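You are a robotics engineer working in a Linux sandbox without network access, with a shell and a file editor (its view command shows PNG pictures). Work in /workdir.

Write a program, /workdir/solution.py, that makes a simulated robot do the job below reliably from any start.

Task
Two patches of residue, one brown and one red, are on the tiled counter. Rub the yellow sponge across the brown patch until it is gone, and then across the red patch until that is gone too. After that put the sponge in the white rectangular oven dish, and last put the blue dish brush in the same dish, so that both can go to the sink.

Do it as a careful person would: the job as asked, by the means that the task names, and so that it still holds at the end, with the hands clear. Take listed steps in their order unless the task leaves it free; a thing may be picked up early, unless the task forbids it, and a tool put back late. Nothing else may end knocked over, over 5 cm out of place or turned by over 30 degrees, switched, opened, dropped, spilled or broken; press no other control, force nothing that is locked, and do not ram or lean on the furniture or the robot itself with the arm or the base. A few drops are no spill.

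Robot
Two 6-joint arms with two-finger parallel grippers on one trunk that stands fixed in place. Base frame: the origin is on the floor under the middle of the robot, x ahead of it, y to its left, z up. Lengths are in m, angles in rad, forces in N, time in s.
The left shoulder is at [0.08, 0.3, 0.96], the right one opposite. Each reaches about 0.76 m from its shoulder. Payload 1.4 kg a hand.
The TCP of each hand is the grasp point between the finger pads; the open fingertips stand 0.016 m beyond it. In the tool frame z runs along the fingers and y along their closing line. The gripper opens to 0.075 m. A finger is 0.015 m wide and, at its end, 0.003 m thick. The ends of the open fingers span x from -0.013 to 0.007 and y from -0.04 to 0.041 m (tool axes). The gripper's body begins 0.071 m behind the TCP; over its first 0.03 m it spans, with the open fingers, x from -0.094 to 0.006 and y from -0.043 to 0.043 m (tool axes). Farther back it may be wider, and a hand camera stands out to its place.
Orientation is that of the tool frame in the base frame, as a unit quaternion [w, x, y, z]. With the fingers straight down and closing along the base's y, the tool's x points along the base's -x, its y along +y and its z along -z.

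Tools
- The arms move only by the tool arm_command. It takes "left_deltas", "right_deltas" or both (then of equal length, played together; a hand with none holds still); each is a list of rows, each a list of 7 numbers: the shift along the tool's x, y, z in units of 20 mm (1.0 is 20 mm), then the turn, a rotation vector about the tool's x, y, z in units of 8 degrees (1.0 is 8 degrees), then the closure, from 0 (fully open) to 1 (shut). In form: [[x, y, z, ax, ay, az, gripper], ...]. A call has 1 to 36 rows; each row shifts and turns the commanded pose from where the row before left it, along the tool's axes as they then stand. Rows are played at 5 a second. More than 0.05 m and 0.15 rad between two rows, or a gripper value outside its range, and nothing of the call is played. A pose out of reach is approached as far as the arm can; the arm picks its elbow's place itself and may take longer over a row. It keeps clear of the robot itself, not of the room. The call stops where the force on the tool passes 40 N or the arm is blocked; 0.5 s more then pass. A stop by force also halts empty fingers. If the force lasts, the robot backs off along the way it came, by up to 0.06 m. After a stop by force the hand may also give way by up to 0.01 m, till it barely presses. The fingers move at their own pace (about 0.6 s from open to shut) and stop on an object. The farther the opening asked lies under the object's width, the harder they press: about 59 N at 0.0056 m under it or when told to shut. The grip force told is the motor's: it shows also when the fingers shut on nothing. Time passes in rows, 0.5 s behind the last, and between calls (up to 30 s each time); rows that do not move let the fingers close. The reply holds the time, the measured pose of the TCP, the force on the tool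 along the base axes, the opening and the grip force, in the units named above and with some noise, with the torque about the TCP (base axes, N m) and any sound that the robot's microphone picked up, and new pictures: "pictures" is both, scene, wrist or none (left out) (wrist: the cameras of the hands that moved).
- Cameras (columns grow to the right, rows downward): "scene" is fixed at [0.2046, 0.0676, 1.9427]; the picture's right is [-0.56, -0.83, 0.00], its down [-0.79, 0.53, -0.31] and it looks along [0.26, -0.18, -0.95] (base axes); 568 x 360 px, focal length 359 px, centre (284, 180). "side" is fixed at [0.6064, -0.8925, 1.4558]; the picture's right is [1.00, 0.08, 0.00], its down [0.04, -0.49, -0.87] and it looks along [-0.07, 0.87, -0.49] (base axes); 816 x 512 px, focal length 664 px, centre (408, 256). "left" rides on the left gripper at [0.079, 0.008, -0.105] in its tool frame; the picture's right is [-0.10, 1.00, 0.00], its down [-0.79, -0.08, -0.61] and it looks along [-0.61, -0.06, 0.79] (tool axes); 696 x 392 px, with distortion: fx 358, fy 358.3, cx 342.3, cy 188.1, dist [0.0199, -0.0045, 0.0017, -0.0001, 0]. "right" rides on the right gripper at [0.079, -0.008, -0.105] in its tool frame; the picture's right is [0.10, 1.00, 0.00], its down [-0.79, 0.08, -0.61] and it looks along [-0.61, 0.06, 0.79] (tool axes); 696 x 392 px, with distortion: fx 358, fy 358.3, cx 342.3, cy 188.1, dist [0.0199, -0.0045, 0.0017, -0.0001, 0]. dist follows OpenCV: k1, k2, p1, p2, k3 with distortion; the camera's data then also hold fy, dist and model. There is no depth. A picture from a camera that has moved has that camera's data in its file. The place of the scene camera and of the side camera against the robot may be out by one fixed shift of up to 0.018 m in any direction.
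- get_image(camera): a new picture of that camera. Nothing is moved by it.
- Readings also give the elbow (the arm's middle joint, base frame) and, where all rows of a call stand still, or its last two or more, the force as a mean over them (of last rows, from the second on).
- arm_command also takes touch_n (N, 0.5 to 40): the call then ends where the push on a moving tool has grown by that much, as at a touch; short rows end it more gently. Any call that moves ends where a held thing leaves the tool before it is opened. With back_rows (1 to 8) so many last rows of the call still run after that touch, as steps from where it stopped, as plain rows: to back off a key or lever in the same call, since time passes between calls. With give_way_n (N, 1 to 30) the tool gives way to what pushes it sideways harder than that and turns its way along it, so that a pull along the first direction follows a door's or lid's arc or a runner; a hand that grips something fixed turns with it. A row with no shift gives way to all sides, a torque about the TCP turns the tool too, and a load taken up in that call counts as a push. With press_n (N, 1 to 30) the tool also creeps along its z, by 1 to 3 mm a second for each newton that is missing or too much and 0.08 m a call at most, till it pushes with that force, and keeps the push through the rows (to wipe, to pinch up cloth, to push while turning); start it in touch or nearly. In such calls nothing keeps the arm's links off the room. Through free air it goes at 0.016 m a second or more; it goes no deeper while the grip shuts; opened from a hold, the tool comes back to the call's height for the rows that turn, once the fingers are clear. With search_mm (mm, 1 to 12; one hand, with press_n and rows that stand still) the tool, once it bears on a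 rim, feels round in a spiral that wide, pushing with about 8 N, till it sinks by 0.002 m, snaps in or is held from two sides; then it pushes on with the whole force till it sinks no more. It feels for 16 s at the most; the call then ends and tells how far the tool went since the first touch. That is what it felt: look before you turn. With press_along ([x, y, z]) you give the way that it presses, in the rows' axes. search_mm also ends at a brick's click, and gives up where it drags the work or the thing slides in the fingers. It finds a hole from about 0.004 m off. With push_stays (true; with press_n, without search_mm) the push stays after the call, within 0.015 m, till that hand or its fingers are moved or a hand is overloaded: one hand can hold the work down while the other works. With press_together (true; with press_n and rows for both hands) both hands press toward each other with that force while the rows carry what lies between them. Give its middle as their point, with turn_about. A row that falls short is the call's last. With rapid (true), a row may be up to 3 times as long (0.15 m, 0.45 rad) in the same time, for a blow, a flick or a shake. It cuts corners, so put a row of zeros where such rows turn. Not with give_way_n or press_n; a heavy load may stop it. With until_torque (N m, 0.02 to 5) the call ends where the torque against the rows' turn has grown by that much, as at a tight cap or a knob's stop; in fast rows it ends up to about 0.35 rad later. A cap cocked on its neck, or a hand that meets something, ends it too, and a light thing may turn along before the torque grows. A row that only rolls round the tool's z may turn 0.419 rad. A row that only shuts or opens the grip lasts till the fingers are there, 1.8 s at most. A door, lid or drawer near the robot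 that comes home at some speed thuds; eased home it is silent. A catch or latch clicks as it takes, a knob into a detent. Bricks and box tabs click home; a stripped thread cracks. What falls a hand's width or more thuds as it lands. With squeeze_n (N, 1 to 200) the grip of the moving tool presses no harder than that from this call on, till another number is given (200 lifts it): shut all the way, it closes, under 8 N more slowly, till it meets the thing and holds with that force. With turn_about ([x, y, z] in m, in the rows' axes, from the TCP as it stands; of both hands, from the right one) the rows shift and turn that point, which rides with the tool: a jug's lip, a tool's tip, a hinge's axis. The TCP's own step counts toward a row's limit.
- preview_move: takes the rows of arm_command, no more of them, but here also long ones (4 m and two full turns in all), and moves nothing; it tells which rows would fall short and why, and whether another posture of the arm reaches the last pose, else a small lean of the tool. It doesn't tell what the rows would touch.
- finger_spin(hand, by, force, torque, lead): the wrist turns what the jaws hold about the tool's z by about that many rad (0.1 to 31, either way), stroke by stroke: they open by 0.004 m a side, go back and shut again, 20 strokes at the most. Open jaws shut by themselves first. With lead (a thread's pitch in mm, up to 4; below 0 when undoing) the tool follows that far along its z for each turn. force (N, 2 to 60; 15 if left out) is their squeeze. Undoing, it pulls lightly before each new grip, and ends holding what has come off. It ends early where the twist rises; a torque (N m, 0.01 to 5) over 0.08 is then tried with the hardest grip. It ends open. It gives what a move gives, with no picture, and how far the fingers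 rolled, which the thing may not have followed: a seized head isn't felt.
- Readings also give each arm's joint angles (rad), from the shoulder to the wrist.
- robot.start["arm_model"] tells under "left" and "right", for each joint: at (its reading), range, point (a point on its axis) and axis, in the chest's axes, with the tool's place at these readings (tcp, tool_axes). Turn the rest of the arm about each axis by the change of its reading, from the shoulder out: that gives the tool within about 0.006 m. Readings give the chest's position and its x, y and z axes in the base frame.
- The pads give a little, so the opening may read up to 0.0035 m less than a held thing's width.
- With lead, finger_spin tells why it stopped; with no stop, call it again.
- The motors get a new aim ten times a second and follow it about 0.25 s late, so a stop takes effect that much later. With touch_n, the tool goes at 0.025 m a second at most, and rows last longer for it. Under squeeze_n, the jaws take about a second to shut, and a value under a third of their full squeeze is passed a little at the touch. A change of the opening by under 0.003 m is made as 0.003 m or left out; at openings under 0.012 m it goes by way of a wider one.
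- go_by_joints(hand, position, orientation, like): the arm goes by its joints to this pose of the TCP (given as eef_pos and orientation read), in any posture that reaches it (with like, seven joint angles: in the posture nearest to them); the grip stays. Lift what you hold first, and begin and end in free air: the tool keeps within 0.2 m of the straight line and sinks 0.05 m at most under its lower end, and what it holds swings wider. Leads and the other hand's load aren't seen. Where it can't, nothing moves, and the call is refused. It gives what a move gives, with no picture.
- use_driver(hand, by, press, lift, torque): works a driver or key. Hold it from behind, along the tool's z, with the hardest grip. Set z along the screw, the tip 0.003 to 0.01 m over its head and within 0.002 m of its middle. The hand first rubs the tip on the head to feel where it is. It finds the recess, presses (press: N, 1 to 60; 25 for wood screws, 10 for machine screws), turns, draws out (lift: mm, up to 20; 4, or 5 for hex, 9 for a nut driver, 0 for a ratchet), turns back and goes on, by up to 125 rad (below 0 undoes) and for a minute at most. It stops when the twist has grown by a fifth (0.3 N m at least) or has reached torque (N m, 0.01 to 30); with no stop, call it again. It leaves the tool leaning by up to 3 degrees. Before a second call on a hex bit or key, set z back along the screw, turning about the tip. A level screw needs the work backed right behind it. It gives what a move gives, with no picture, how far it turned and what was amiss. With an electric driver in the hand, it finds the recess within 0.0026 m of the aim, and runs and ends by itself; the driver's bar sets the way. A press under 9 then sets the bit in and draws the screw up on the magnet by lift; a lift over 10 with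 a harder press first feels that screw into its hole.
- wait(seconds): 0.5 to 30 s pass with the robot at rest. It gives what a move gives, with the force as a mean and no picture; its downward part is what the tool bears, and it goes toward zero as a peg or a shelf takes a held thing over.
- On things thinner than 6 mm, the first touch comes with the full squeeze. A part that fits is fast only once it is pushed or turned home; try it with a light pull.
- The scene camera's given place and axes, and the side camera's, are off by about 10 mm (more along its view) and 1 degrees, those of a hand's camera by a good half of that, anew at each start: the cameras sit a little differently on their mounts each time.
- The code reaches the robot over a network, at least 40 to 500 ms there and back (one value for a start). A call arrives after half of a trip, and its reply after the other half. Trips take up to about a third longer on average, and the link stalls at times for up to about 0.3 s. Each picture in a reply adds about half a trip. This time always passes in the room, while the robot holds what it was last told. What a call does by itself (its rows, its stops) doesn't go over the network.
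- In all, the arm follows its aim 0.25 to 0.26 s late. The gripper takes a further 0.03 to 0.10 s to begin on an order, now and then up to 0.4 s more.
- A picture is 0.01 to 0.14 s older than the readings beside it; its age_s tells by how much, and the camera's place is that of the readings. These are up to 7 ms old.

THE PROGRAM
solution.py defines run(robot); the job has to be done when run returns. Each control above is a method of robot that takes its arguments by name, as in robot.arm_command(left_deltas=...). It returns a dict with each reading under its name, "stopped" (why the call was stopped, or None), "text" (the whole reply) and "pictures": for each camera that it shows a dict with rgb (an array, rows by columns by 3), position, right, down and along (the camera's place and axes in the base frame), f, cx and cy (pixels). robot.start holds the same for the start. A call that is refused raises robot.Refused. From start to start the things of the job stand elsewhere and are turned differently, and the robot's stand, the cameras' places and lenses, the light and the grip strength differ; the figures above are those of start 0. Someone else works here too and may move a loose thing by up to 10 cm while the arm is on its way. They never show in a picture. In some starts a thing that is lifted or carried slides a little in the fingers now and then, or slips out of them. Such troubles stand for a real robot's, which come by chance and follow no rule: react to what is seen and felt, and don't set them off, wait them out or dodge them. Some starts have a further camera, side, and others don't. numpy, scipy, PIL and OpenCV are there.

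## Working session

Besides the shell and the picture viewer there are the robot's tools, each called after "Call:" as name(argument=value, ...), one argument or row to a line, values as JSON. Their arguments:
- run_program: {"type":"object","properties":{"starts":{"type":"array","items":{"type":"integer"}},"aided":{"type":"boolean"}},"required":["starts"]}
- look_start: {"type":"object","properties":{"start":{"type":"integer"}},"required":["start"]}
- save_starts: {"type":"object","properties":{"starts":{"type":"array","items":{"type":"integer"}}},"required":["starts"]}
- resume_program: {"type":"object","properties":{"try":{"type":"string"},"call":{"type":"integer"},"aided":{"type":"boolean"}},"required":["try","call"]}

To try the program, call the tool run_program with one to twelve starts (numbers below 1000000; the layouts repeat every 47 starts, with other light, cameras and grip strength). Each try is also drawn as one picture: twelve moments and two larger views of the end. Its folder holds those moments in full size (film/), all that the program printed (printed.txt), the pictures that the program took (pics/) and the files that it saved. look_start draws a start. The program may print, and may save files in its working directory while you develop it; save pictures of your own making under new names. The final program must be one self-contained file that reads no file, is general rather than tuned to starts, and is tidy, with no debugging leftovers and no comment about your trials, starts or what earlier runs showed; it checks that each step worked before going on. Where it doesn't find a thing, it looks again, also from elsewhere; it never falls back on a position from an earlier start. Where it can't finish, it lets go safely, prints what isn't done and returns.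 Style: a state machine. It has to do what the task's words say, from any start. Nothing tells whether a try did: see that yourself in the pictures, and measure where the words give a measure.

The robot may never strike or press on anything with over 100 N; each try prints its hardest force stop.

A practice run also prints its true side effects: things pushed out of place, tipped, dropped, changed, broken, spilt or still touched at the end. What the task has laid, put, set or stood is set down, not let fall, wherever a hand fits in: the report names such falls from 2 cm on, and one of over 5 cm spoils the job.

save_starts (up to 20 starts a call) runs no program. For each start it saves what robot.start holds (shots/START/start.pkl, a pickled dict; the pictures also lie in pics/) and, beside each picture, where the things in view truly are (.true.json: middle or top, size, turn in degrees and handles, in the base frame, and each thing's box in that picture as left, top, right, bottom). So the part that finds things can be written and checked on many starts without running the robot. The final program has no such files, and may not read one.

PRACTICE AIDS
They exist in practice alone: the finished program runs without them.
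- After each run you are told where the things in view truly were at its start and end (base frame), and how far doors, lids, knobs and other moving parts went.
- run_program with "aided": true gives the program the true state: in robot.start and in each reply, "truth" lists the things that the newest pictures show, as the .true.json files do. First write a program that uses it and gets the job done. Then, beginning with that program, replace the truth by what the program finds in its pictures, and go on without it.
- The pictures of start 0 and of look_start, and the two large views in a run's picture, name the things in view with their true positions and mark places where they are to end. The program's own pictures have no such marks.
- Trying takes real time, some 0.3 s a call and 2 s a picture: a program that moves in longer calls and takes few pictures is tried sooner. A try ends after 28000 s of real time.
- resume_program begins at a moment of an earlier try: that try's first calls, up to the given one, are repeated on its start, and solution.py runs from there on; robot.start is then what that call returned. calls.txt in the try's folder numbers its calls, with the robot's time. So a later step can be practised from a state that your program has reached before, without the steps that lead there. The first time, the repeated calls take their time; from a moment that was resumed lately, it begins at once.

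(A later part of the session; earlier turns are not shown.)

Call:
run_program(
  starts=[95,101,106,109,110,112,113,114,116,117,118,119],
  aided=true,
)

```text
start 95: the program ran to its end; ended at 168 s after 77 calls; force stops 0; side effects: none; picture: runs/017_start95/film.png
truly, at the start (base frame, m): sponge middle [0.587, 0.095, 0.928]; oven dish middle [0.6, -0.12, 0.942], turned 0.0 degrees; dish brush middle [0.645, -0.297, 0.932], turned 174.0 degrees; top drawer middle [0.628, -0.335, 0.78], slid to 0.0 (shut 0.0, open 0.475); left front burner knob middle [0.414, -0.645, 0.832], turned to 128.0 degrees (shut 0.0, open 170.0); second drawer middle [0.628, -0.335, 0.636], slid to 0.0 (shut 0.0, open 0.475); glass pot lid middle [0.53, 0.65, 0.949], turned -90.0 degrees; right pan cupboard door middle [0.429, 0.135, 0.51], turned to 0.0 degrees (shut 0.0, open 108.0)
truly, at the end (base frame, m): sponge middle [0.528, -0.093, 0.934]; oven dish middle [0.6, -0.12, 0.942], turned 0.0 degrees; dish brush middle [0.595, -0.163, 0.938], turned -169.0 degrees; left front burner knob middle [0.414, -0.645, 0.832], turned to 128.0 degrees (shut 0.0, open 170.0); glass pot lid middle [0.53, 0.65, 0.949], turned -90.0 degrees; top drawer middle [0.628, -0.335, 0.78], slid to 0.0 (shut 0.0, open 0.475); left rear burner knob middle [0.414, -0.755, 0.832], turned to 128.0 degrees (shut 0.0, open 170.0)
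truly, parts that move: top drawer slides from 0 (shut) to 475 (open) mm: 0 at the start, 0 to 0 on the way, 0 at the end; left front burner knob turns from 0 (shut) to 170 (open) degrees: 128 at the start, 128 to 128 on the way, 128 at the end; second drawer slides from 0 (shut) to 475 (open) mm: 0 at the start, 0 to 0 on the way, 0 at the end; right pan cupboard door turns from 0 (shut) to 108 (open) degrees: 0 at the start, 0 to 0 on the way, 0 at the end; kitchen scale tare button slides from 0 (shut) to 2 (open) mm: -0 at the start, -0 to -0 on the way, -0 at the end; dial turns from 0 (shut) to 355 (open) degrees: 0 at the start, 0 to 0 on the way, 0 at the end; left rear burner knob turns from 0 (shut) to 170 (open) degrees: 128 at the start, 128 to 128 on the way, 128 at the end
REVI [l 1.7 l39 r0 o-6] TAKE d4 d5 g5 WIPE g6 stains 0 share 1.00 WIPE g6 stains 8 share 1.00 WIPE g6 stains 0 share 1.00 STOW REVI [r 0.8 l27 r0 o20] TAKE d2 d1 g50 STOW REVI Done: t=167

start 101: the program ran to its end; ended at 159 s after 77 calls; force stops 0; side effects: none; picture: runs/017_start101/film.png
truly, at the start (base frame, m): sponge middle [0.525, 0.166, 0.928]; oven dish middle [0.55, -0.07, 0.942], turned 0.0 degrees; dish brush middle [0.626, -0.276, 0.932], turned -23.0 degrees; left front burner knob middle [0.364, -0.595, 0.832], turned to 128.0 degrees (shut 0.0, open 170.0); left rear burner knob middle [0.364, -0.705, 0.832], turned to 128.0 degrees (shut 0.0, open 170.0); charred poblano pepper middle [0.601, -0.697, 0.968], turned 70.0 degrees; raw poblano pepper middle [0.739, 0.292, 0.941], turned 11.0 degrees; glass pot lid middle [0.48, 0.7, 0.949], turned -90.0 degrees
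truly, at the end (base frame, m): sponge middle [0.478, -0.029, 0.934]; oven dish middle [0.55, -0.07, 0.942], turned 0.0 degrees; dish brush middle [0.56, -0.078, 0.938], turned 29.0 degrees; left front burner knob middle [0.364, -0.595, 0.832], turned to 128.0 degrees (shut 0.0, open 170.0); left rear burner knob middle [0.364, -0.705, 0.832], turned to 128.0 degrees (shut 0.0, open 170.0); glass pot lid middle [0.48, 0.7, 0.949], turned -90.0 degrees; charred poblano pepper middle [0.601, -0.697, 0.968], turned 70.0 degrees; top drawer middle [0.578, -0.285, 0.78], slid to 0.0 (shut 0.0, open 0.475)
truly, parts that move: left front burner knob turns from 0 (shut) to 170 (open) degrees: 128 at the start, 128 to 128 on the way, 128 at the end; left rear burner knob turns from 0 (shut) to 170 (open) degrees: 128 at the start, 128 to 128 on the way, 128 at the end; top drawer slides from 0 (shut) to 475 (open) mm: 0 at the start, 0 to 0 on the way, 0 at the end; second drawer slides from 0 (shut) to 475 (open) mm: 0 at the start, 0 to 0 on the way, 0 at the end; kitchen scale tare button slides from 0 (shut) to 2 (open) mm: -0 at the start, -0 to -0 on the way, -0 at the end; dial turns from 0 (shut) to 355 (open) degrees: 0 at the start, 0 to 0 on the way, 0 at the end
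REVI [l 0.6 l30 r0 o-5] TAKE d4 d4 g6 WIPE g6 stains 0 share 1.00 WIPE g6 stains 12 share 1.00 WIPE g6 stains 0 share 1.00 STOW REVI [r 0.6 l27 r0 o-25] TAKE d1 d0 g52 STOW REVI Done: t=159

start 106: the program ran to its end; ended at 156 s after 81 calls; force stops 0; side effects: none; picture: runs/017_start106/film.png
truly, at the start (base frame, m): sponge middle [0.589, 0.115, 0.928]; oven dish middle [0.596, -0.091, 0.942], turned 179.0 degrees; dish brush middle [0.541, -0.303, 0.932], turned -14.0 degrees; top drawer middle [0.628, -0.335, 0.78], slid to 0.0 (shut 0.0, open 0.475); left front burner knob middle [0.414, -0.645, 0.832], turned to 128.0 degrees (shut 0.0, open 170.0); second drawer middle [0.628, -0.335, 0.636], slid to 0.0 (shut 0.0, open 0.475); glass pot lid middle [0.53, 0.65, 0.949], turned -90.0 degrees; right pan cupboard door middle [0.429, 0.135, 0.51], turned to 0.0 degrees (shut 0.0, open 108.0)
truly, at the end (base frame, m): sponge middle [0.52, -0.055, 0.934]; oven dish middle [0.596, -0.091, 0.942], turned 179.0 degrees; dish brush middle [0.593, -0.122, 0.938], turned 19.0 degrees; left front burner knob middle [0.414, -0.645, 0.832], turned to 128.0 degrees (shut 0.0, open 170.0); glass pot lid middle [0.53, 0.65, 0.949], turned -90.0 degrees; top drawer middle [0.628, -0.335, 0.78], slid to 0.0 (shut 0.0, open 0.475); left rear burner knob middle [0.414, -0.755, 0.832], turned to 128.0 degrees (shut 0.0, open 170.0)
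truly, parts that move: top drawer slides from 0 (shut) to 475 (open) mm: 0 at the start, 0 to 0 on the way, 0 at the end; left front burner knob turns from 0 (shut) to 170 (open) degrees: 128 at the start, 128 to 128 on the way, 128 at the end; second drawer slides from 0 (shut) to 475 (open) mm: 0 at the start, 0 to 0 on the way, 0 at the end; right pan cupboard door turns from 0 (shut) to 108 (open) degrees: 0 at the start, 0 to 0 on the way, 0 at the end; left rear burner knob turns from 0 (shut) to 170 (open) degrees: 128 at the start, 128 to 128 on the way, 128 at the end; kitchen scale tare button slides from 0 (shut) to 2 (open) mm: -0 at the start, -0 to -0 on the way, -0 at the end
REVI [l 1.2 l36 r0 o-6] TAKE d3 d2 g7 WIPE g7 stains 0 share 1.00 WIPE g7 stains 5 share 1.00 WIPE g7 stains 0 share 1.00 STOW REVI [r 0.6 l27 r0 o-40] TAKE d1 d0 g52 STOW REVI Done: t=156

start 109: the program ran to its end; ended at 182 s after 86 calls; force stops 0; side effects: none; picture: runs/017_start109/film.png
truly, at the start (base frame, m): sponge middle [0.584, 0.089, 0.928]; oven dish middle [0.652, -0.156, 0.942], turned -176.0 degrees; dish brush middle [0.57, -0.439, 0.932], turned 67.0 degrees; top drawer middle [0.628, -0.385, 0.78], slid to 0.0 (shut 0.0, open 0.475); glass pot lid middle [0.53, 0.6, 0.949], turned -90.0 degrees; second drawer middle [0.628, -0.385, 0.636], slid to 0.0 (shut 0.0, open 0.475)
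truly, at the end (base frame, m): sponge middle [0.601, -0.143, 0.934]; oven dish middle [0.652, -0.156, 0.942], turned -176.0 degrees; dish brush middle [0.649, -0.473, 0.925], turned 77.0 degrees; glass pot lid middle [0.53, 0.6, 0.949], turned -90.0 degrees; left front burner knob middle [0.414, -0.695, 0.832], turned to 128.0 degrees (shut 0.0, open 170.0); top drawer middle [0.628, -0.385, 0.78], slid to 0.0 (shut 0.0, open 0.475)
truly, parts that move: top drawer slides from 0 (shut) to 475 (open) mm: 0 at the start, 0 to 0 on the way, 0 at the end; second drawer slides from 0 (shut) to 475 (open) mm: 0 at the start, 0 to 0 on the way, 0 at the end; kitchen scale tare button slides from 0 (shut) to 2 (open) mm: -0 at the start, -0 to -0 on the way, -0 at the end; dial turns from 0 (shut) to 355 (open) degrees: 0 at the start, 0 to 0 on the way, 0 at the end; left front burner knob turns from 0 (shut) to 170 (open) degrees: 128 at the start, 128 to 128 on the way, 128 at the end
REVI [l 3.7 l33 r0 o-5] TAKE d4 d3 g6 WIPE g6 stains 0 share 1.00 WIPE g7 stains 20 share 1.00 WIPE g6 stains 0 share 1.00 STOW REVI [r 3.2 l31 r-16 o-55] TAKE d2 d1 TAKE: the brush isn't in the hand RECO REVI [r 5.9 l32 r-24 o-55] TAKE d2 d2 TAKE: the brush isn't in the hand RECO REVI Stopped, as no hand can grip what comes next. Not done: put the brush in the dish. t=182

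start 110: the program ran to its end; ended at 172 s after 82 calls; force stops 0; side effects: none; picture: runs/017_start110/film.png
truly, at the start (base frame, m): sponge middle [0.634, 0.123, 0.928]; oven dish middle [0.628, -0.116, 0.942], turned 180.0 degrees; dish brush middle [0.63, -0.334, 0.932], turned -149.0 degrees; left front burner knob middle [0.464, -0.645, 0.832], turned to 128.0 degrees (shut 0.0, open 170.0); top drawer middle [0.678, -0.335, 0.78], slid to 0.0 (shut 0.0, open 0.475); right pan cupboard door middle [0.479, 0.135, 0.51], turned to 0.0 degrees (shut 0.0, open 108.0); glass pot lid middle [0.58, 0.65, 0.949], turned -90.0 degrees; second drawer middle [0.678, -0.335, 0.636], slid to 0.0 (shut 0.0, open 0.475)
truly, at the end (base frame, m): sponge middle [0.557, -0.086, 0.934]; oven dish middle [0.628, -0.116, 0.942], turned 179.0 degrees; dish brush middle [0.624, -0.148, 0.938], turned -165.0 degrees; left front burner knob middle [0.464, -0.645, 0.832], turned to 128.0 degrees (shut 0.0, open 170.0); glass pot lid middle [0.58, 0.65, 0.949], turned -90.0 degrees
truly, parts that move: left front burner knob turns from 0 (shut) to 170 (open) degrees: 128 at the start, 128 to 128 on the way, 128 at the end; top drawer slides from 0 (shut) to 475 (open) mm: 0 at the start, 0 to 0 on the way, 0 at the end; right pan cupboard door turns from 0 (shut) to 108 (open) degrees: 0 at the start, 0 to 0 on the way, 0 at the end; second drawer slides from 0 (shut) to 475 (open) mm: 0 at the start, 0 to 0 on the way, 0 at the end; kitchen scale tare button slides from 0 (shut) to 2 (open) mm: -0 at the start, -0 to -0 on the way, -0 at the end
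REVI [l 1.7 l39 r0 o-6] TAKE d1 d0 g6 WIPE g6 stains 0 share 1.00 WIPE g6 stains 19 share 1.00 WIPE g6 stains 0 share 1.00 STOW REVI [r 1.3 l30 r0 o35] TAKE d1 d1 g59 STOW REVI Done: t=171

start 112: the program ran to its end; ended at 180 s after 86 calls; force stops 0; side effects: none; picture: runs/017_start112/film.png
truly, at the start (base frame, m): sponge middle [0.552, 0.075, 0.928]; oven dish middle [0.55, -0.12, 0.942], turned 0.0 degrees; dish brush middle [0.61, -0.339, 0.932], turned 153.0 degrees; left front burner knob middle [0.364, -0.645, 0.832], turned to 128.0 degrees (shut 0.0, open 170.0); left rear burner knob middle [0.364, -0.755, 0.832], turned to 128.0 degrees (shut 0.0, open 170.0); glass pot lid middle [0.48, 0.65, 0.949], turned -90.0 degrees; top drawer middle [0.578, -0.335, 0.78], slid to 0.0 (shut 0.0, open 0.475)
truly, at the end (base frame, m): sponge middle [0.479, -0.08, 0.934]; oven dish middle [0.55, -0.12, 0.942], turned 0.0 degrees; dish brush middle [0.556, -0.136, 0.938], turned -150.0 degrees; left front burner knob middle [0.364, -0.645, 0.832], turned to 128.0 degrees (shut 0.0, open 170.0); glass pot lid middle [0.48, 0.65, 0.949], turned -90.0 degrees; left rear burner knob middle [0.364, -0.755, 0.832], turned to 128.0 degrees (shut 0.0, open 170.0); top drawer middle [0.578, -0.335, 0.78], slid to 0.0 (shut 0.0, open 0.475)
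truly, parts that move: left front burner knob turns from 0 (shut) to 170 (open) degrees: 128 at the start, 128 to 128 on the way, 128 at the end; left rear burner knob turns from 0 (shut) to 170 (open) degrees: 128 at the start, 128 to 128 on the way, 128 at the end; top drawer slides from 0 (shut) to 475 (open) mm: 0 at the start, 0 to 0 on the way, 0 at the end; kitchen scale tare button slides from 0 (shut) to 2 (open) mm: -0 at the start, -0 to -0 on the way, -0 at the end; second drawer slides from 0 (shut) to 475 (open) mm: 0 at the start, 0 to 0 on the way, 0 at the end; dial turns from 0 (shut) to 355 (open) degrees: 0 at the start, 0 to 0 on the way, 0 at the end
REVI [l 1.8 l19 r0 o3] DRAW d3 REVI [l 1.3 l45 r0 o-7] TAKE d1 d3 g6 WIPE g7 stains 0 share 1.00 WIPE g7 stains 13 share 1.00 WIPE g7 stains 0 share 1.00 STOW REVI [r 0.8 l30 r0 o20] TAKE d1 d1 g57 STOW REVI Done: t=180

start 113: the program ran to its end; ended at 164 s after 77 calls; force stops 0; side effects: none; picture: runs/017_start113/film.png
truly, at the start (base frame, m): sponge middle [0.59, 0.075, 0.928]; oven dish middle [0.647, -0.158, 0.942], turned -7.0 degrees; dish brush middle [0.499, -0.422, 0.932], turned -47.0 degrees; top drawer middle [0.628, -0.385, 0.78], slid to 0.0 (shut 0.0, open 0.475); glass pot lid middle [0.53, 0.6, 0.949], turned -90.0 degrees; left front burner knob middle [0.414, -0.695, 0.832], turned to 128.0 degrees (shut 0.0, open 170.0); second drawer middle [0.628, -0.385, 0.636], slid to 0.0 (shut 0.0, open 0.475); right pan cupboard door middle [0.429, 0.085, 0.51], turned to 0.0 degrees (shut 0.0, open 108.0)
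truly, at the end (base frame, m): sponge middle [0.58, -0.111, 0.934]; oven dish middle [0.647, -0.158, 0.942], turned -7.0 degrees; dish brush middle [0.641, -0.179, 0.938], turned 13.0 degrees; glass pot lid middle [0.53, 0.6, 0.949], turned -90.0 degrees; left front burner knob middle [0.414, -0.695, 0.832], turned to 128.0 degrees (shut 0.0, open 170.0); top drawer middle [0.628, -0.385, 0.78], slid to 0.0 (shut 0.0, open 0.475)
truly, parts that move: top drawer slides from 0 (shut) to 475 (open) mm: 0 at the start, 0 to 0 on the way, 0 at the end; left front burner knob turns from 0 (shut) to 170 (open) degrees: 128 at the start, 128 to 128 on the way, 128 at the end; second drawer slides from 0 (shut) to 475 (open) mm: 0 at the start, 0 to 0 on the way, 0 at the end; right pan cupboard door turns from 0 (shut) to 108 (open) degrees: 0 at the start, 0 to 0 on the way, 0 at the end; kitchen scale tare button slides from 0 (shut) to 2 (open) mm: -0 at the start, -0 to -0 on the way, -0 at the end; left rear burner knob turns from 0 (shut) to 170 (open) degrees: 128 at the start, 128 to 128 on the way, 128 at the end; dial turns from 0 (shut) to 355 (open) degrees: 0 at the start, 0 to 0 on the way, 0 at the end
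REVI [l 3.8 l36 r0 o-6] TAKE d2 d3 g6 WIPE g7 stains 0 share 1.00 WIPE g6 stains 33 share 1.00 WIPE g6 stains 0 share 1.00 STOW REVI [r 0.9 l30 r0 o-55] TAKE d1 d1 g54 STOW REVI Done: t=164

start 114: the program ran to its end; ended at 178 s after 80 calls; force stops 0; side effects: none; picture: runs/017_start114/film.png
truly, at the start (base frame, m): sponge middle [0.59, 0.097, 0.928]; oven dish middle [0.6, -0.12, 0.942], turned 0.0 degrees; dish brush middle [0.555, -0.39, 0.932], turned -71.0 degrees; top drawer middle [0.628, -0.335, 0.78], slid to 0.0 (shut 0.0, open 0.475); second drawer middle [0.628, -0.335, 0.636], slid to 0.0 (shut 0.0, open 0.475); glass pot lid middle [0.53, 0.65, 0.949], turned -90.0 degrees; right pan cupboard door middle [0.429, 0.135, 0.51], turned to 0.0 degrees (shut 0.0, open 108.0)
truly, at the end (base frame, m): sponge middle [0.529, -0.09, 0.934]; oven dish middle [0.6, -0.12, 0.942], turned 0.0 degrees; dish brush middle [0.596, -0.159, 0.938], turned 15.0 degrees; left front burner knob middle [0.414, -0.645, 0.832], turned to 128.0 degrees (shut 0.0, open 170.0); glass pot lid middle [0.53, 0.65, 0.949], turned -90.0 degrees; top drawer middle [0.628, -0.335, 0.78], slid to 0.0 (shut 0.0, open 0.475); left rear burner knob middle [0.414, -0.755, 0.832], turned to 128.0 degrees (shut 0.0, open 170.0)
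truly, parts that move: top drawer slides from 0 (shut) to 475 (open) mm: 0 at the start, 0 to 0 on the way, 0 at the end; second drawer slides from 0 (shut) to 475 (open) mm: 0 at the start, 0 to 0 on the way, 0 at the end; right pan cupboard door turns from 0 (shut) to 108 (open) degrees: 0 at the start, 0 to 0 on the way, 0 at the end; dial turns from 0 (shut) to 355 (open) degrees: 0 at the start, 0 to 0 on the way, 0 at the end; left front burner knob turns from 0 (shut) to 170 (open) degrees: 128 at the start, 128 to 128 on the way, 128 at the end; left rear burner knob turns from 0 (shut) to 170 (open) degrees: 128 at the start, 128 to 128 on the way, 128 at the end
REVI [l 1.5 l45 r0 o-7] TAKE d4 d10 g7 WIPE g7 stains 0 share 1.00 WIPE g7 stains 18 share 1.00 WIPE g8 stains 0 share 1.00 STOW REVI [r 0.5 l24 r0 o-25] TAKE d1 d0 g50 STOW REVI Done: t=177

start 116: the program ran to its end; ended at 181 s after 92 calls; force stops 0; side effects: dish brush on the floor; picture: runs/017_start116/film.png
truly, at the start (base frame, m): sponge middle [0.637, 0.113, 0.928]; oven dish middle [0.616, -0.112, 0.942], turned -172.0 degrees; dish brush middle [0.536, -0.366, 0.932], turned 146.0 degrees; top drawer middle [0.678, -0.335, 0.78], slid to 0.0 (shut 0.0, open 0.475); right pan cupboard door middle [0.479, 0.135, 0.51], turned to 0.0 degrees (shut 0.0, open 108.0); second drawer middle [0.678, -0.335, 0.636], slid to 0.0 (shut 0.0, open 0.475); glass pot lid middle [0.58, 0.65, 0.949], turned -90.0 degrees
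truly, at the end (base frame, m): sponge middle [0.543, -0.107, 0.934]; oven dish middle [0.616, -0.112, 0.942], turned -172.0 degrees; dish brush middle [0.212, -0.267, 0.012], turned -130.0 degrees; left front burner knob middle [0.464, -0.645, 0.832], turned to 128.0 degrees (shut 0.0, open 170.0); glass pot lid middle [0.58, 0.65, 0.949], turned -90.0 degrees
truly, parts that move: top drawer slides from 0 (shut) to 475 (open) mm: 0 at the start, 0 to 0 on the way, 0 at the end; right pan cupboard door turns from 0 (shut) to 108 (open) degrees: 0 at the start, 0 to 0 on the way, 0 at the end; second drawer slides from 0 (shut) to 475 (open) mm: 0 at the start, 0 to 0 on the way, 0 at the end; left front burner knob turns from 0 (shut) to 170 (open) degrees: 128 at the start, 128 to 128 on the way, 128 at the end; kitchen scale tare button slides from 0 (shut) to 2 (open) mm: -0 at the start, -0 to -0 on the way, -0 at the end; left rear burner knob turns from 0 (shut) to 170 (open) degrees: 128 at the start, 128 to 128 on the way, 128 at the end
REVI [l 3.4 l45 r-4 o-7] TAKE d3 d43 TAKE: the sponge isn't where it was RECO REVI [l 3.4 l45 r-4 o-7] TAKE d2 d3 g6 WIPE g6 stains 0 share 1.00 WIPE g6 stains 12 share 1.00 WIPE g7 stains 0 share 1.00 STOW REVI [r 1.2 l27 r0 o35] TAKE d1 d1 TAKE: the brush isn't in the hand RECO REVI   [call 82: heard: thud, thud] Stopped, as no hand can grip what comes next. Not done: put the brush in the dish. t=180

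start 117: the program ran to its end; ended at 157 s after 80 calls; force stops 0; side effects: none; picture: runs/017_start117/film.png
truly, at the start (base frame, m): sponge middle [0.579, 0.069, 0.928]; oven dish middle [0.585, -0.137, 0.942], turned -4.0 degrees; dish brush middle [0.634, -0.351, 0.932], turned 176.0 degrees; top drawer middle [0.628, -0.335, 0.78], slid to 0.0 (shut 0.0, open 0.475); left front burner knob middle [0.414, -0.645, 0.832], turned to 128.0 degrees (shut 0.0, open 170.0); second drawer middle [0.628, -0.335, 0.636], slid to 0.0 (shut 0.0, open 0.475); right pan cupboard door middle [0.429, 0.135, 0.51], turned to 0.0 degrees (shut 0.0, open 108.0)
truly, at the end (base frame, m): sponge middle [0.519, -0.099, 0.934]; oven dish middle [0.585, -0.137, 0.942], turned -4.0 degrees; dish brush middle [0.597, -0.14, 0.938], turned -146.0 degrees; left front burner knob middle [0.414, -0.645, 0.832], turned to 128.0 degrees (shut 0.0, open 170.0); top drawer middle [0.628, -0.335, 0.78], slid to 0.0 (shut 0.0, open 0.475); left rear burner knob middle [0.414, -0.755, 0.832], turned to 128.0 degrees (shut 0.0, open 170.0)
truly, parts that move: top drawer slides from 0 (shut) to 475 (open) mm: 0 at the start, 0 to 0 on the way, 0 at the end; left front burner knob turns from 0 (shut) to 170 (open) degrees: 128 at the start, 128 to 128 on the way, 128 at the end; second drawer slides from 0 (shut) to 475 (open) mm: 0 at the start, 0 to 0 on the way, 0 at the end; right pan cupboard door turns from 0 (shut) to 108 (open) degrees: 0 at the start, 0 to 0 on the way, 0 at the end; left rear burner knob turns from 0 (shut) to 170 (open) degrees: 128 at the start, 128 to 128 on the way, 128 at the end; kitchen scale tare button slides from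 0 (shut) to 2 (open) mm: -0 at the start, -0 to -0 on the way, -0 at the end; dial turns from 0 (shut) to 355 (open) degrees: 0 at the start, 0 to 0 on the way, 0 at the end; third drawer slides from 0 (shut) to 475 (open) mm: 0 at the start, 0 to 0 on the way, 0 at the end
REVI [l 2.3 l45 r4 o-7] TAKE d3 d1 g6 WIPE g6 stains 0 share 1.00 WIPE g6 stains 6 share 1.00 WIPE g6 stains 0 share 1.00 STOW REVI [r 0.9 l33 r0 o5] TAKE d5 d1 g53 STOW REVI Done: t=157

start 118: the program ran to its end; ended at 207 s after 93 calls; force stops 0; side effects: none; picture: runs/017_start118/film.png
truly, at the start (base frame, m): sponge middle [0.586, 0.043, 0.928]; oven dish middle [0.623, -0.17, 0.942], turned -11.0 degrees; dish brush middle [0.55, -0.459, 0.932], turned -110.0 degrees; top drawer middle [0.628, -0.385, 0.78], slid to 0.0 (shut 0.0, open 0.475); glass pot lid middle [0.53, 0.6, 0.949], turned -90.0 degrees; second drawer middle [0.628, -0.385, 0.636], slid to 0.0 (shut 0.0, open 0.475)
truly, at the end (base frame, m): sponge middle [0.561, -0.128, 0.934]; oven dish middle [0.623, -0.17, 0.942], turned -11.0 degrees; dish brush middle [0.613, -0.212, 0.938], turned -24.0 degrees; glass pot lid middle [0.53, 0.6, 0.949], turned -90.0 degrees; left front burner knob middle [0.414, -0.695, 0.832], turned to 128.0 degrees (shut 0.0, open 170.0); top drawer middle [0.628, -0.385, 0.78], slid to 0.0 (shut 0.0, open 0.475)
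truly, parts that move: top drawer slides from 0 (shut) to 475 (open) mm: 0 at the start, 0 to 0 on the way, 0 at the end; second drawer slides from 0 (shut) to 475 (open) mm: 0 at the start, 0 to 0 on the way, 0 at the end; dial turns from 0 (shut) to 355 (open) degrees: 0 at the start, 0 to 0 on the way, 0 at the end; left front burner knob turns from 0 (shut) to 170 (open) degrees: 128 at the start, 128 to 128 on the way, 128 at the end
REVI [l 3.7 l36 r0 o-6] TAKE d4 d3 g6 WIPE g6 stains 0 share 0.98 WIPE g7 stains 19 share 1.00 WIPE g7 stains 0 share 1.00 STOW REVI [r 1.7 l24 r8 o-10] TAKE d32 TAKE: the brush isn't where it was RECO REVI [r 2.2 l27 r-8 o20] TAKE d16 TAKE: the brush isn't where it was RECO REVI [r 2.4 l22 r16 o-10] TAKE d5 d5 g60 STOW REVI Done: t=207

start 119: the program ran to its end; ended at 252 s after 114 calls; force stops 0; side effects: none; picture: runs/017_start119/film.png
truly, at the start (base frame, m): sponge middle [0.638, 0.108, 0.928]; oven dish middle [0.65, -0.07, 0.942], turned 0.0 degrees; dish brush middle [0.672, -0.272, 0.932], turned 165.0 degrees; top drawer middle [0.678, -0.285, 0.78], slid to 0.0 (shut 0.0, open 0.475); right pan cupboard door middle [0.479, 0.185, 0.51], turned to 0.0 degrees (shut 0.0, open 108.0); left rear burner knob middle [0.464, -0.705, 0.832], turned to 128.0 degrees (shut 0.0, open 170.0); second drawer middle [0.678, -0.285, 0.636], slid to 0.0 (shut 0.0, open 0.475)
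truly, at the end (base frame, m): sponge middle [0.615, -0.062, 0.934]; oven dish middle [0.65, -0.07, 0.942], turned 0.0 degrees; dish brush middle [0.645, -0.123, 0.938], turned -176.0 degrees; left front burner knob middle [0.464, -0.595, 0.832], turned to 128.0 degrees (shut 0.0, open 170.0); left rear burner knob middle [0.464, -0.705, 0.832], turned to 128.0 degrees (shut 0.0, open 170.0); glass pot lid middle [0.58, 0.7, 0.949], turned -90.0 degrees
truly, parts that move: top drawer slides from 0 (shut) to 475 (open) mm: 0 at the start, 0 to 0 on the way, 0 at the end; right pan cupboard door turns from 0 (shut) to 108 (open) degrees: 0 at the start, 0 to 0 on the way, 0 at the end; left rear burner knob turns from 0 (shut) to 170 (open) degrees: 128 at the start, 128 to 128 on the way, 128 at the end; second drawer slides from 0 (shut) to 475 (open) mm: 0 at the start, 0 to 0 on the way, 0 at the end; left front burner knob turns from 0 (shut) to 170 (open) degrees: 128 at the start, 128 to 128 on the way, 128 at the end; kitchen scale tare button slides from 0 (shut) to 2 (open) mm: -0 at the start, -0 to -0 on the way, -0 at the end
REVI [l 2.2 l36 r0 o6] DRAW d7 REVI [l 2.4 l48 r-4 o-7] TAKE d28 TAKE: the sponge isn't where it was RECO REVI [l 2.5 l48 r-4 o-7] TAKE d37 d35 g4 WIPE g5 stains 0 share 1.00 WIPE g4 stains 52 share 1.00 WIPE g5 stains 1 share 1.00 WIPE g4 stains 1 share 1.00 WIPE g5 stains 0 share 1.00 STOW REVI [r 2.2 l33 r0 o65] TAKE dNone TAKE: the brush isn't where it was RECO REVI [r 2.2 l33 r0 o65] TAKE d0 d2 g55 STOW REVI Done: t=252
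```

```bash
cd /workdir; ls; wc -l src/*.py main.py; cat src/0_head.py; cat harness.py
```

```text
__pycache__
build.sh
dev.py
fin.py
harness.py
kin.py
main.py
mont.py
o1.txt
o2.txt
obs.pkl
pics
rep.py
runs
sc.pkl
sc.py
shots
solution.py
src
start0
t1.py
t10.py
t11.py
t12.py
t13.py
t14.py
t15.py
t16.py
t17.py
t18.py
t19.py
t2.py
t20.py
t21.py
t22.py
t23.py
t3.py
t4.py
t5.py
t6.py
t7.py
t8.py
t9.py
tb.py
tr.py
v
    47 src/0_head.py
   281 src/a_view.py
   236 src/b_find.py
   250 src/c_arm.py
   319 src/d_plan.py
   490 src/e_job.py
  1623 main.py
  3246 total
"""Wipe two patches off a tiled counter with the sponge, then put sponge and brush in the oven dish.

The tiling is the ruler: every camera is placed by the grout lines that it sees, which also
shows how far each arm's readings are off. Grasps, strokes and places in the dish are chosen
from many candidates by reach and clearance. The state machine at the end does the steps in
their order and checks each of them. Lengths are in metres and angles in radians.
"""

from collections import Counter, namedtuple
from enum import Enum, auto

import cv2
import numpy as np
from scipy.ndimage import median_filter
from scipy.optimize import least_squares
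from scipy.spatial.transform import Rotation

# The counter: its height, the tiles' pitch and the depth of the first row of tiles.
COUNTER_HEIGHT = 0.912
TILE = 0.1524
FRONT_ROW = 0.175

# The things. Each has its own frame, with x along it and the origin under its middle.
SPONGE = np.array([0.09, 0.06, 0.032])
DISH_HALF, DISH_CORNER, DISH_HEIGHT = np.array([0.15, 0.11]), 0.03, 0.06
DISH_HANDLES_HALF = np.array([0.175, 0.06])
DISH_FLOOR_HALF, DISH_FLOOR = np.array([0.122, 0.082]), 0.006
DISH_WALL = np.array([[-0.028, -0.018, -0.004], [DISH_FLOOR, 0.018, DISH_HEIGHT]])  # way out from the rim, height
BRUSH_SPINE = np.array([[-0.118, -0.07, 0.0, 0.04, 0.075, 0.1],  # way along it
                        [0.007, 0.012, 0.023, 0.029, 0.03, 0.027],  # height
                        [0.007, 0.0105, 0.008, 0.006, 0.007, 0.018]])  # radius
BRISTLES = np.array([[0.1 + x, y, 0.012, 0.012] for x, y in ((0.013, 0), (-0.013, 0), (0, 0.013), (0, -0.013))])

# The arms. Joints: swing, shoulder, elbow, wrist pitch, wrist side, wrist roll.
FULL_OPENING = 0.075
SHOULDER_OFFSET, UPPER_ARM, FOREARM, WRIST_LINK = 0.02, 0.264, 0.2522, 0.074
WRIST_TO_TCP = np.array([0.044, 0.0, 0.1663])
JOINT_LOW = np.array([-2.5, -1.5, 0.29, 1.39, -1.5, -2.05])
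JOINT_HIGH = np.array([2.5, 2.0, 2.8, 4.4, 1.5, 2.05])
JOINT_LAG = np.array([0.004, 0.009, 0.009, 0.006, 0.008, 0.005])
ERROR_SPREAD = np.array([0.014, 0.014, 0.017] + [0.012, 0.012, 0.018, 0.04, 0.04, 0.04] + [0.0012] * 3 + [0.008] * 3)
POSE_PLAY = np.array([0.001] * 3 + [0.004] * 3)
FINGERTIP = np.array([0.006, 0.0017, 0.014])
FINGER = np.array([[0.007, 0, 0.016], [0.007, 0.003, 0.016], [-0.008, 0, 0.016], [-0.008, 0.003, 0.016],
                   [0.013, 0, -0.06], [0.013, 0.025, -0.06], [-0.05, 0, -0.035], [-0.05, 0.012, -0.06]])


import sys,time,pickle,traceback
import main as M
from main import *
np.set_printoptions(precision=1,suppress=True,linewidth=220)
class Logged:
    def __init__(s,robot):
        s.r=robot;s.start=robot.start;s.Refused=robot.Refused;s.log=[('start',{},robot.start)];s.t=0;s.notes=[]
    def __getattr__(s,n):
        f=getattr(s.r,n)
        def g(**k):
            r=f(**k);s.log.append((n,k,r));s.t=r.get('time_s',s.t)
            if r.get('stopped') and not('left the tool' in r['stopped']): say(s,'  [call %d stopped: %s]'%(len(s.log)-1,r['stopped'][:90]))
            elif r.get('stopped'): note(s,'  [call %d left-tool]'%(len(s.log)-1))
            for l in r['text'].split('\n'):
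                if 'out of reach' in l or 'sound' in l or 'heard' in l: say(s,'  [call %d: %s]'%(len(s.log)-1,l[:150]))
            return r
        return g
    def truth(s,name):
        for n,k,r in reversed(s.log):
            for t in r.get('truth',[]):
                if t['name']==name: return t
def note(r,*a): r.notes.append('%3d %5.1f '%(len(r.log)-1,r.t)+' '.join(str(x) for x in a))
def say(r,*a): note(r,*a);r.brief.append(' '.join(str(x) for x in a)) if 'brief' in r.__dict__ else 0
def desc(p):
    if p is None or p.arm is None: return 'NONE'
    return '%s %.1f l%.0f r%.0f o%.0f'%(p.arm.side[0],p.cost,np.degrees(np.arctan2(abs(p.hold.R[0,2]),-p.hold.R[2,2])),np.degrees(np.arcsin(p.hold.R[2,1])),p.hold.p[0]*1000)
def tdesc(t): return 'None' if t is None else '%s %.0f'%((t.pose.p*1000).round(),np.degrees(yaw_of(t.pose)))
DROP=[]
def wrapjob(robot):
    J=M.Job
    class D(J):
        def look_closely(s,arm,thing):
            r=J.look_closely(s,arm,thing);note(robot,' close',tdesc(thing),'->',tdesc(r));robot.brief.append('d%s'%(r and round(r.distance(thing)*1000)));return r
        def settle(s,arm,angles,tol):
            J.settle(s,arm,angles,tol);note(robot,' settle',(arm.pose.p-arm.poses(angles).p)*1000)
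        def learn_errors(s,arm):
            r=J.learn_errors(s,arm);r or say(robot,'CALFAIL');note(robot,' cal',arm.side,r,(arm.mount.p-arm.stated_mount.p)*1000,arm.errors[:2]*1000,np.degrees(arm.errors[2:9]));return r
        def go(s,arm,path):
            d=DROP[0] if DROP else None
            if d and s.held and len(path)>8 and sys._getframe(1).f_code.co_name=='travel' and s.tasks[0]==d[0]:
                DROP.pop(0);k=int(len(path)*d[1]);J.go(s,arm,path[:k]);c=arm.closure;o=arm.opening
                arm.grip(min(.075,o+.03));robot.wait(seconds=.5);arm.grip((1-c)*.075);say(robot,'<drop %s %.2f z%.0f>'%(d[0],d[1],arm.pose.p[2]*1000));path=path[k:]
            J.go(s,arm,path)
    for st in State:
        n=st.name.lower()
        if hasattr(J,n):
            def mk(n):
                def f(s):
                    t0=time.time();note(robot,n.upper())
                    if n not in('choose','survey','calibrate','inspect'): robot.brief.append(n[:4].upper())
                    r=getattr(J,n)(s)
                    if n=='choose': say(robot,'['+desc(s.plan)+']')
                    if n=='review': note(robot,' dish',s.ground.dish.p*1000,round(np.degrees(yaw_of(s.ground.dish))),{k:tdesc(t) for k,t in s.ground.things.items()},s.tasks)
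                    if n in('take','wipe') and s.held: note(robot,' grip',s.held.arm.opening,s.held.arm.grip_force);robot.brief.append('g%.0f'%s.held.arm.grip_force)
                    note(robot,' real %.0fs'%(time.time()-t0))
                    return r
                return f
            setattr(D,n,mk(n))
    return D
def run(robot,save=True):
    robot=Logged(robot);robot.brief=[]
    J=M.Job;M.Job=wrapjob(robot);M.print=lambda *a:say(robot,*[str(x)[:5] if str(x).startswith('Done') else x for x in a])
    try: M.run(robot)
    except Exception: print(traceback.format_exc()[-900:])
    finally:
        M.Job=J
        print(' '.join(robot.brief),'t=%.0f'%robot.t)
        if save: open('notes.txt','w').write('\n'.join(robot.notes)+'\n');pickle.dump(robot.log,open('log.pkl','wb'))
    return robot
```

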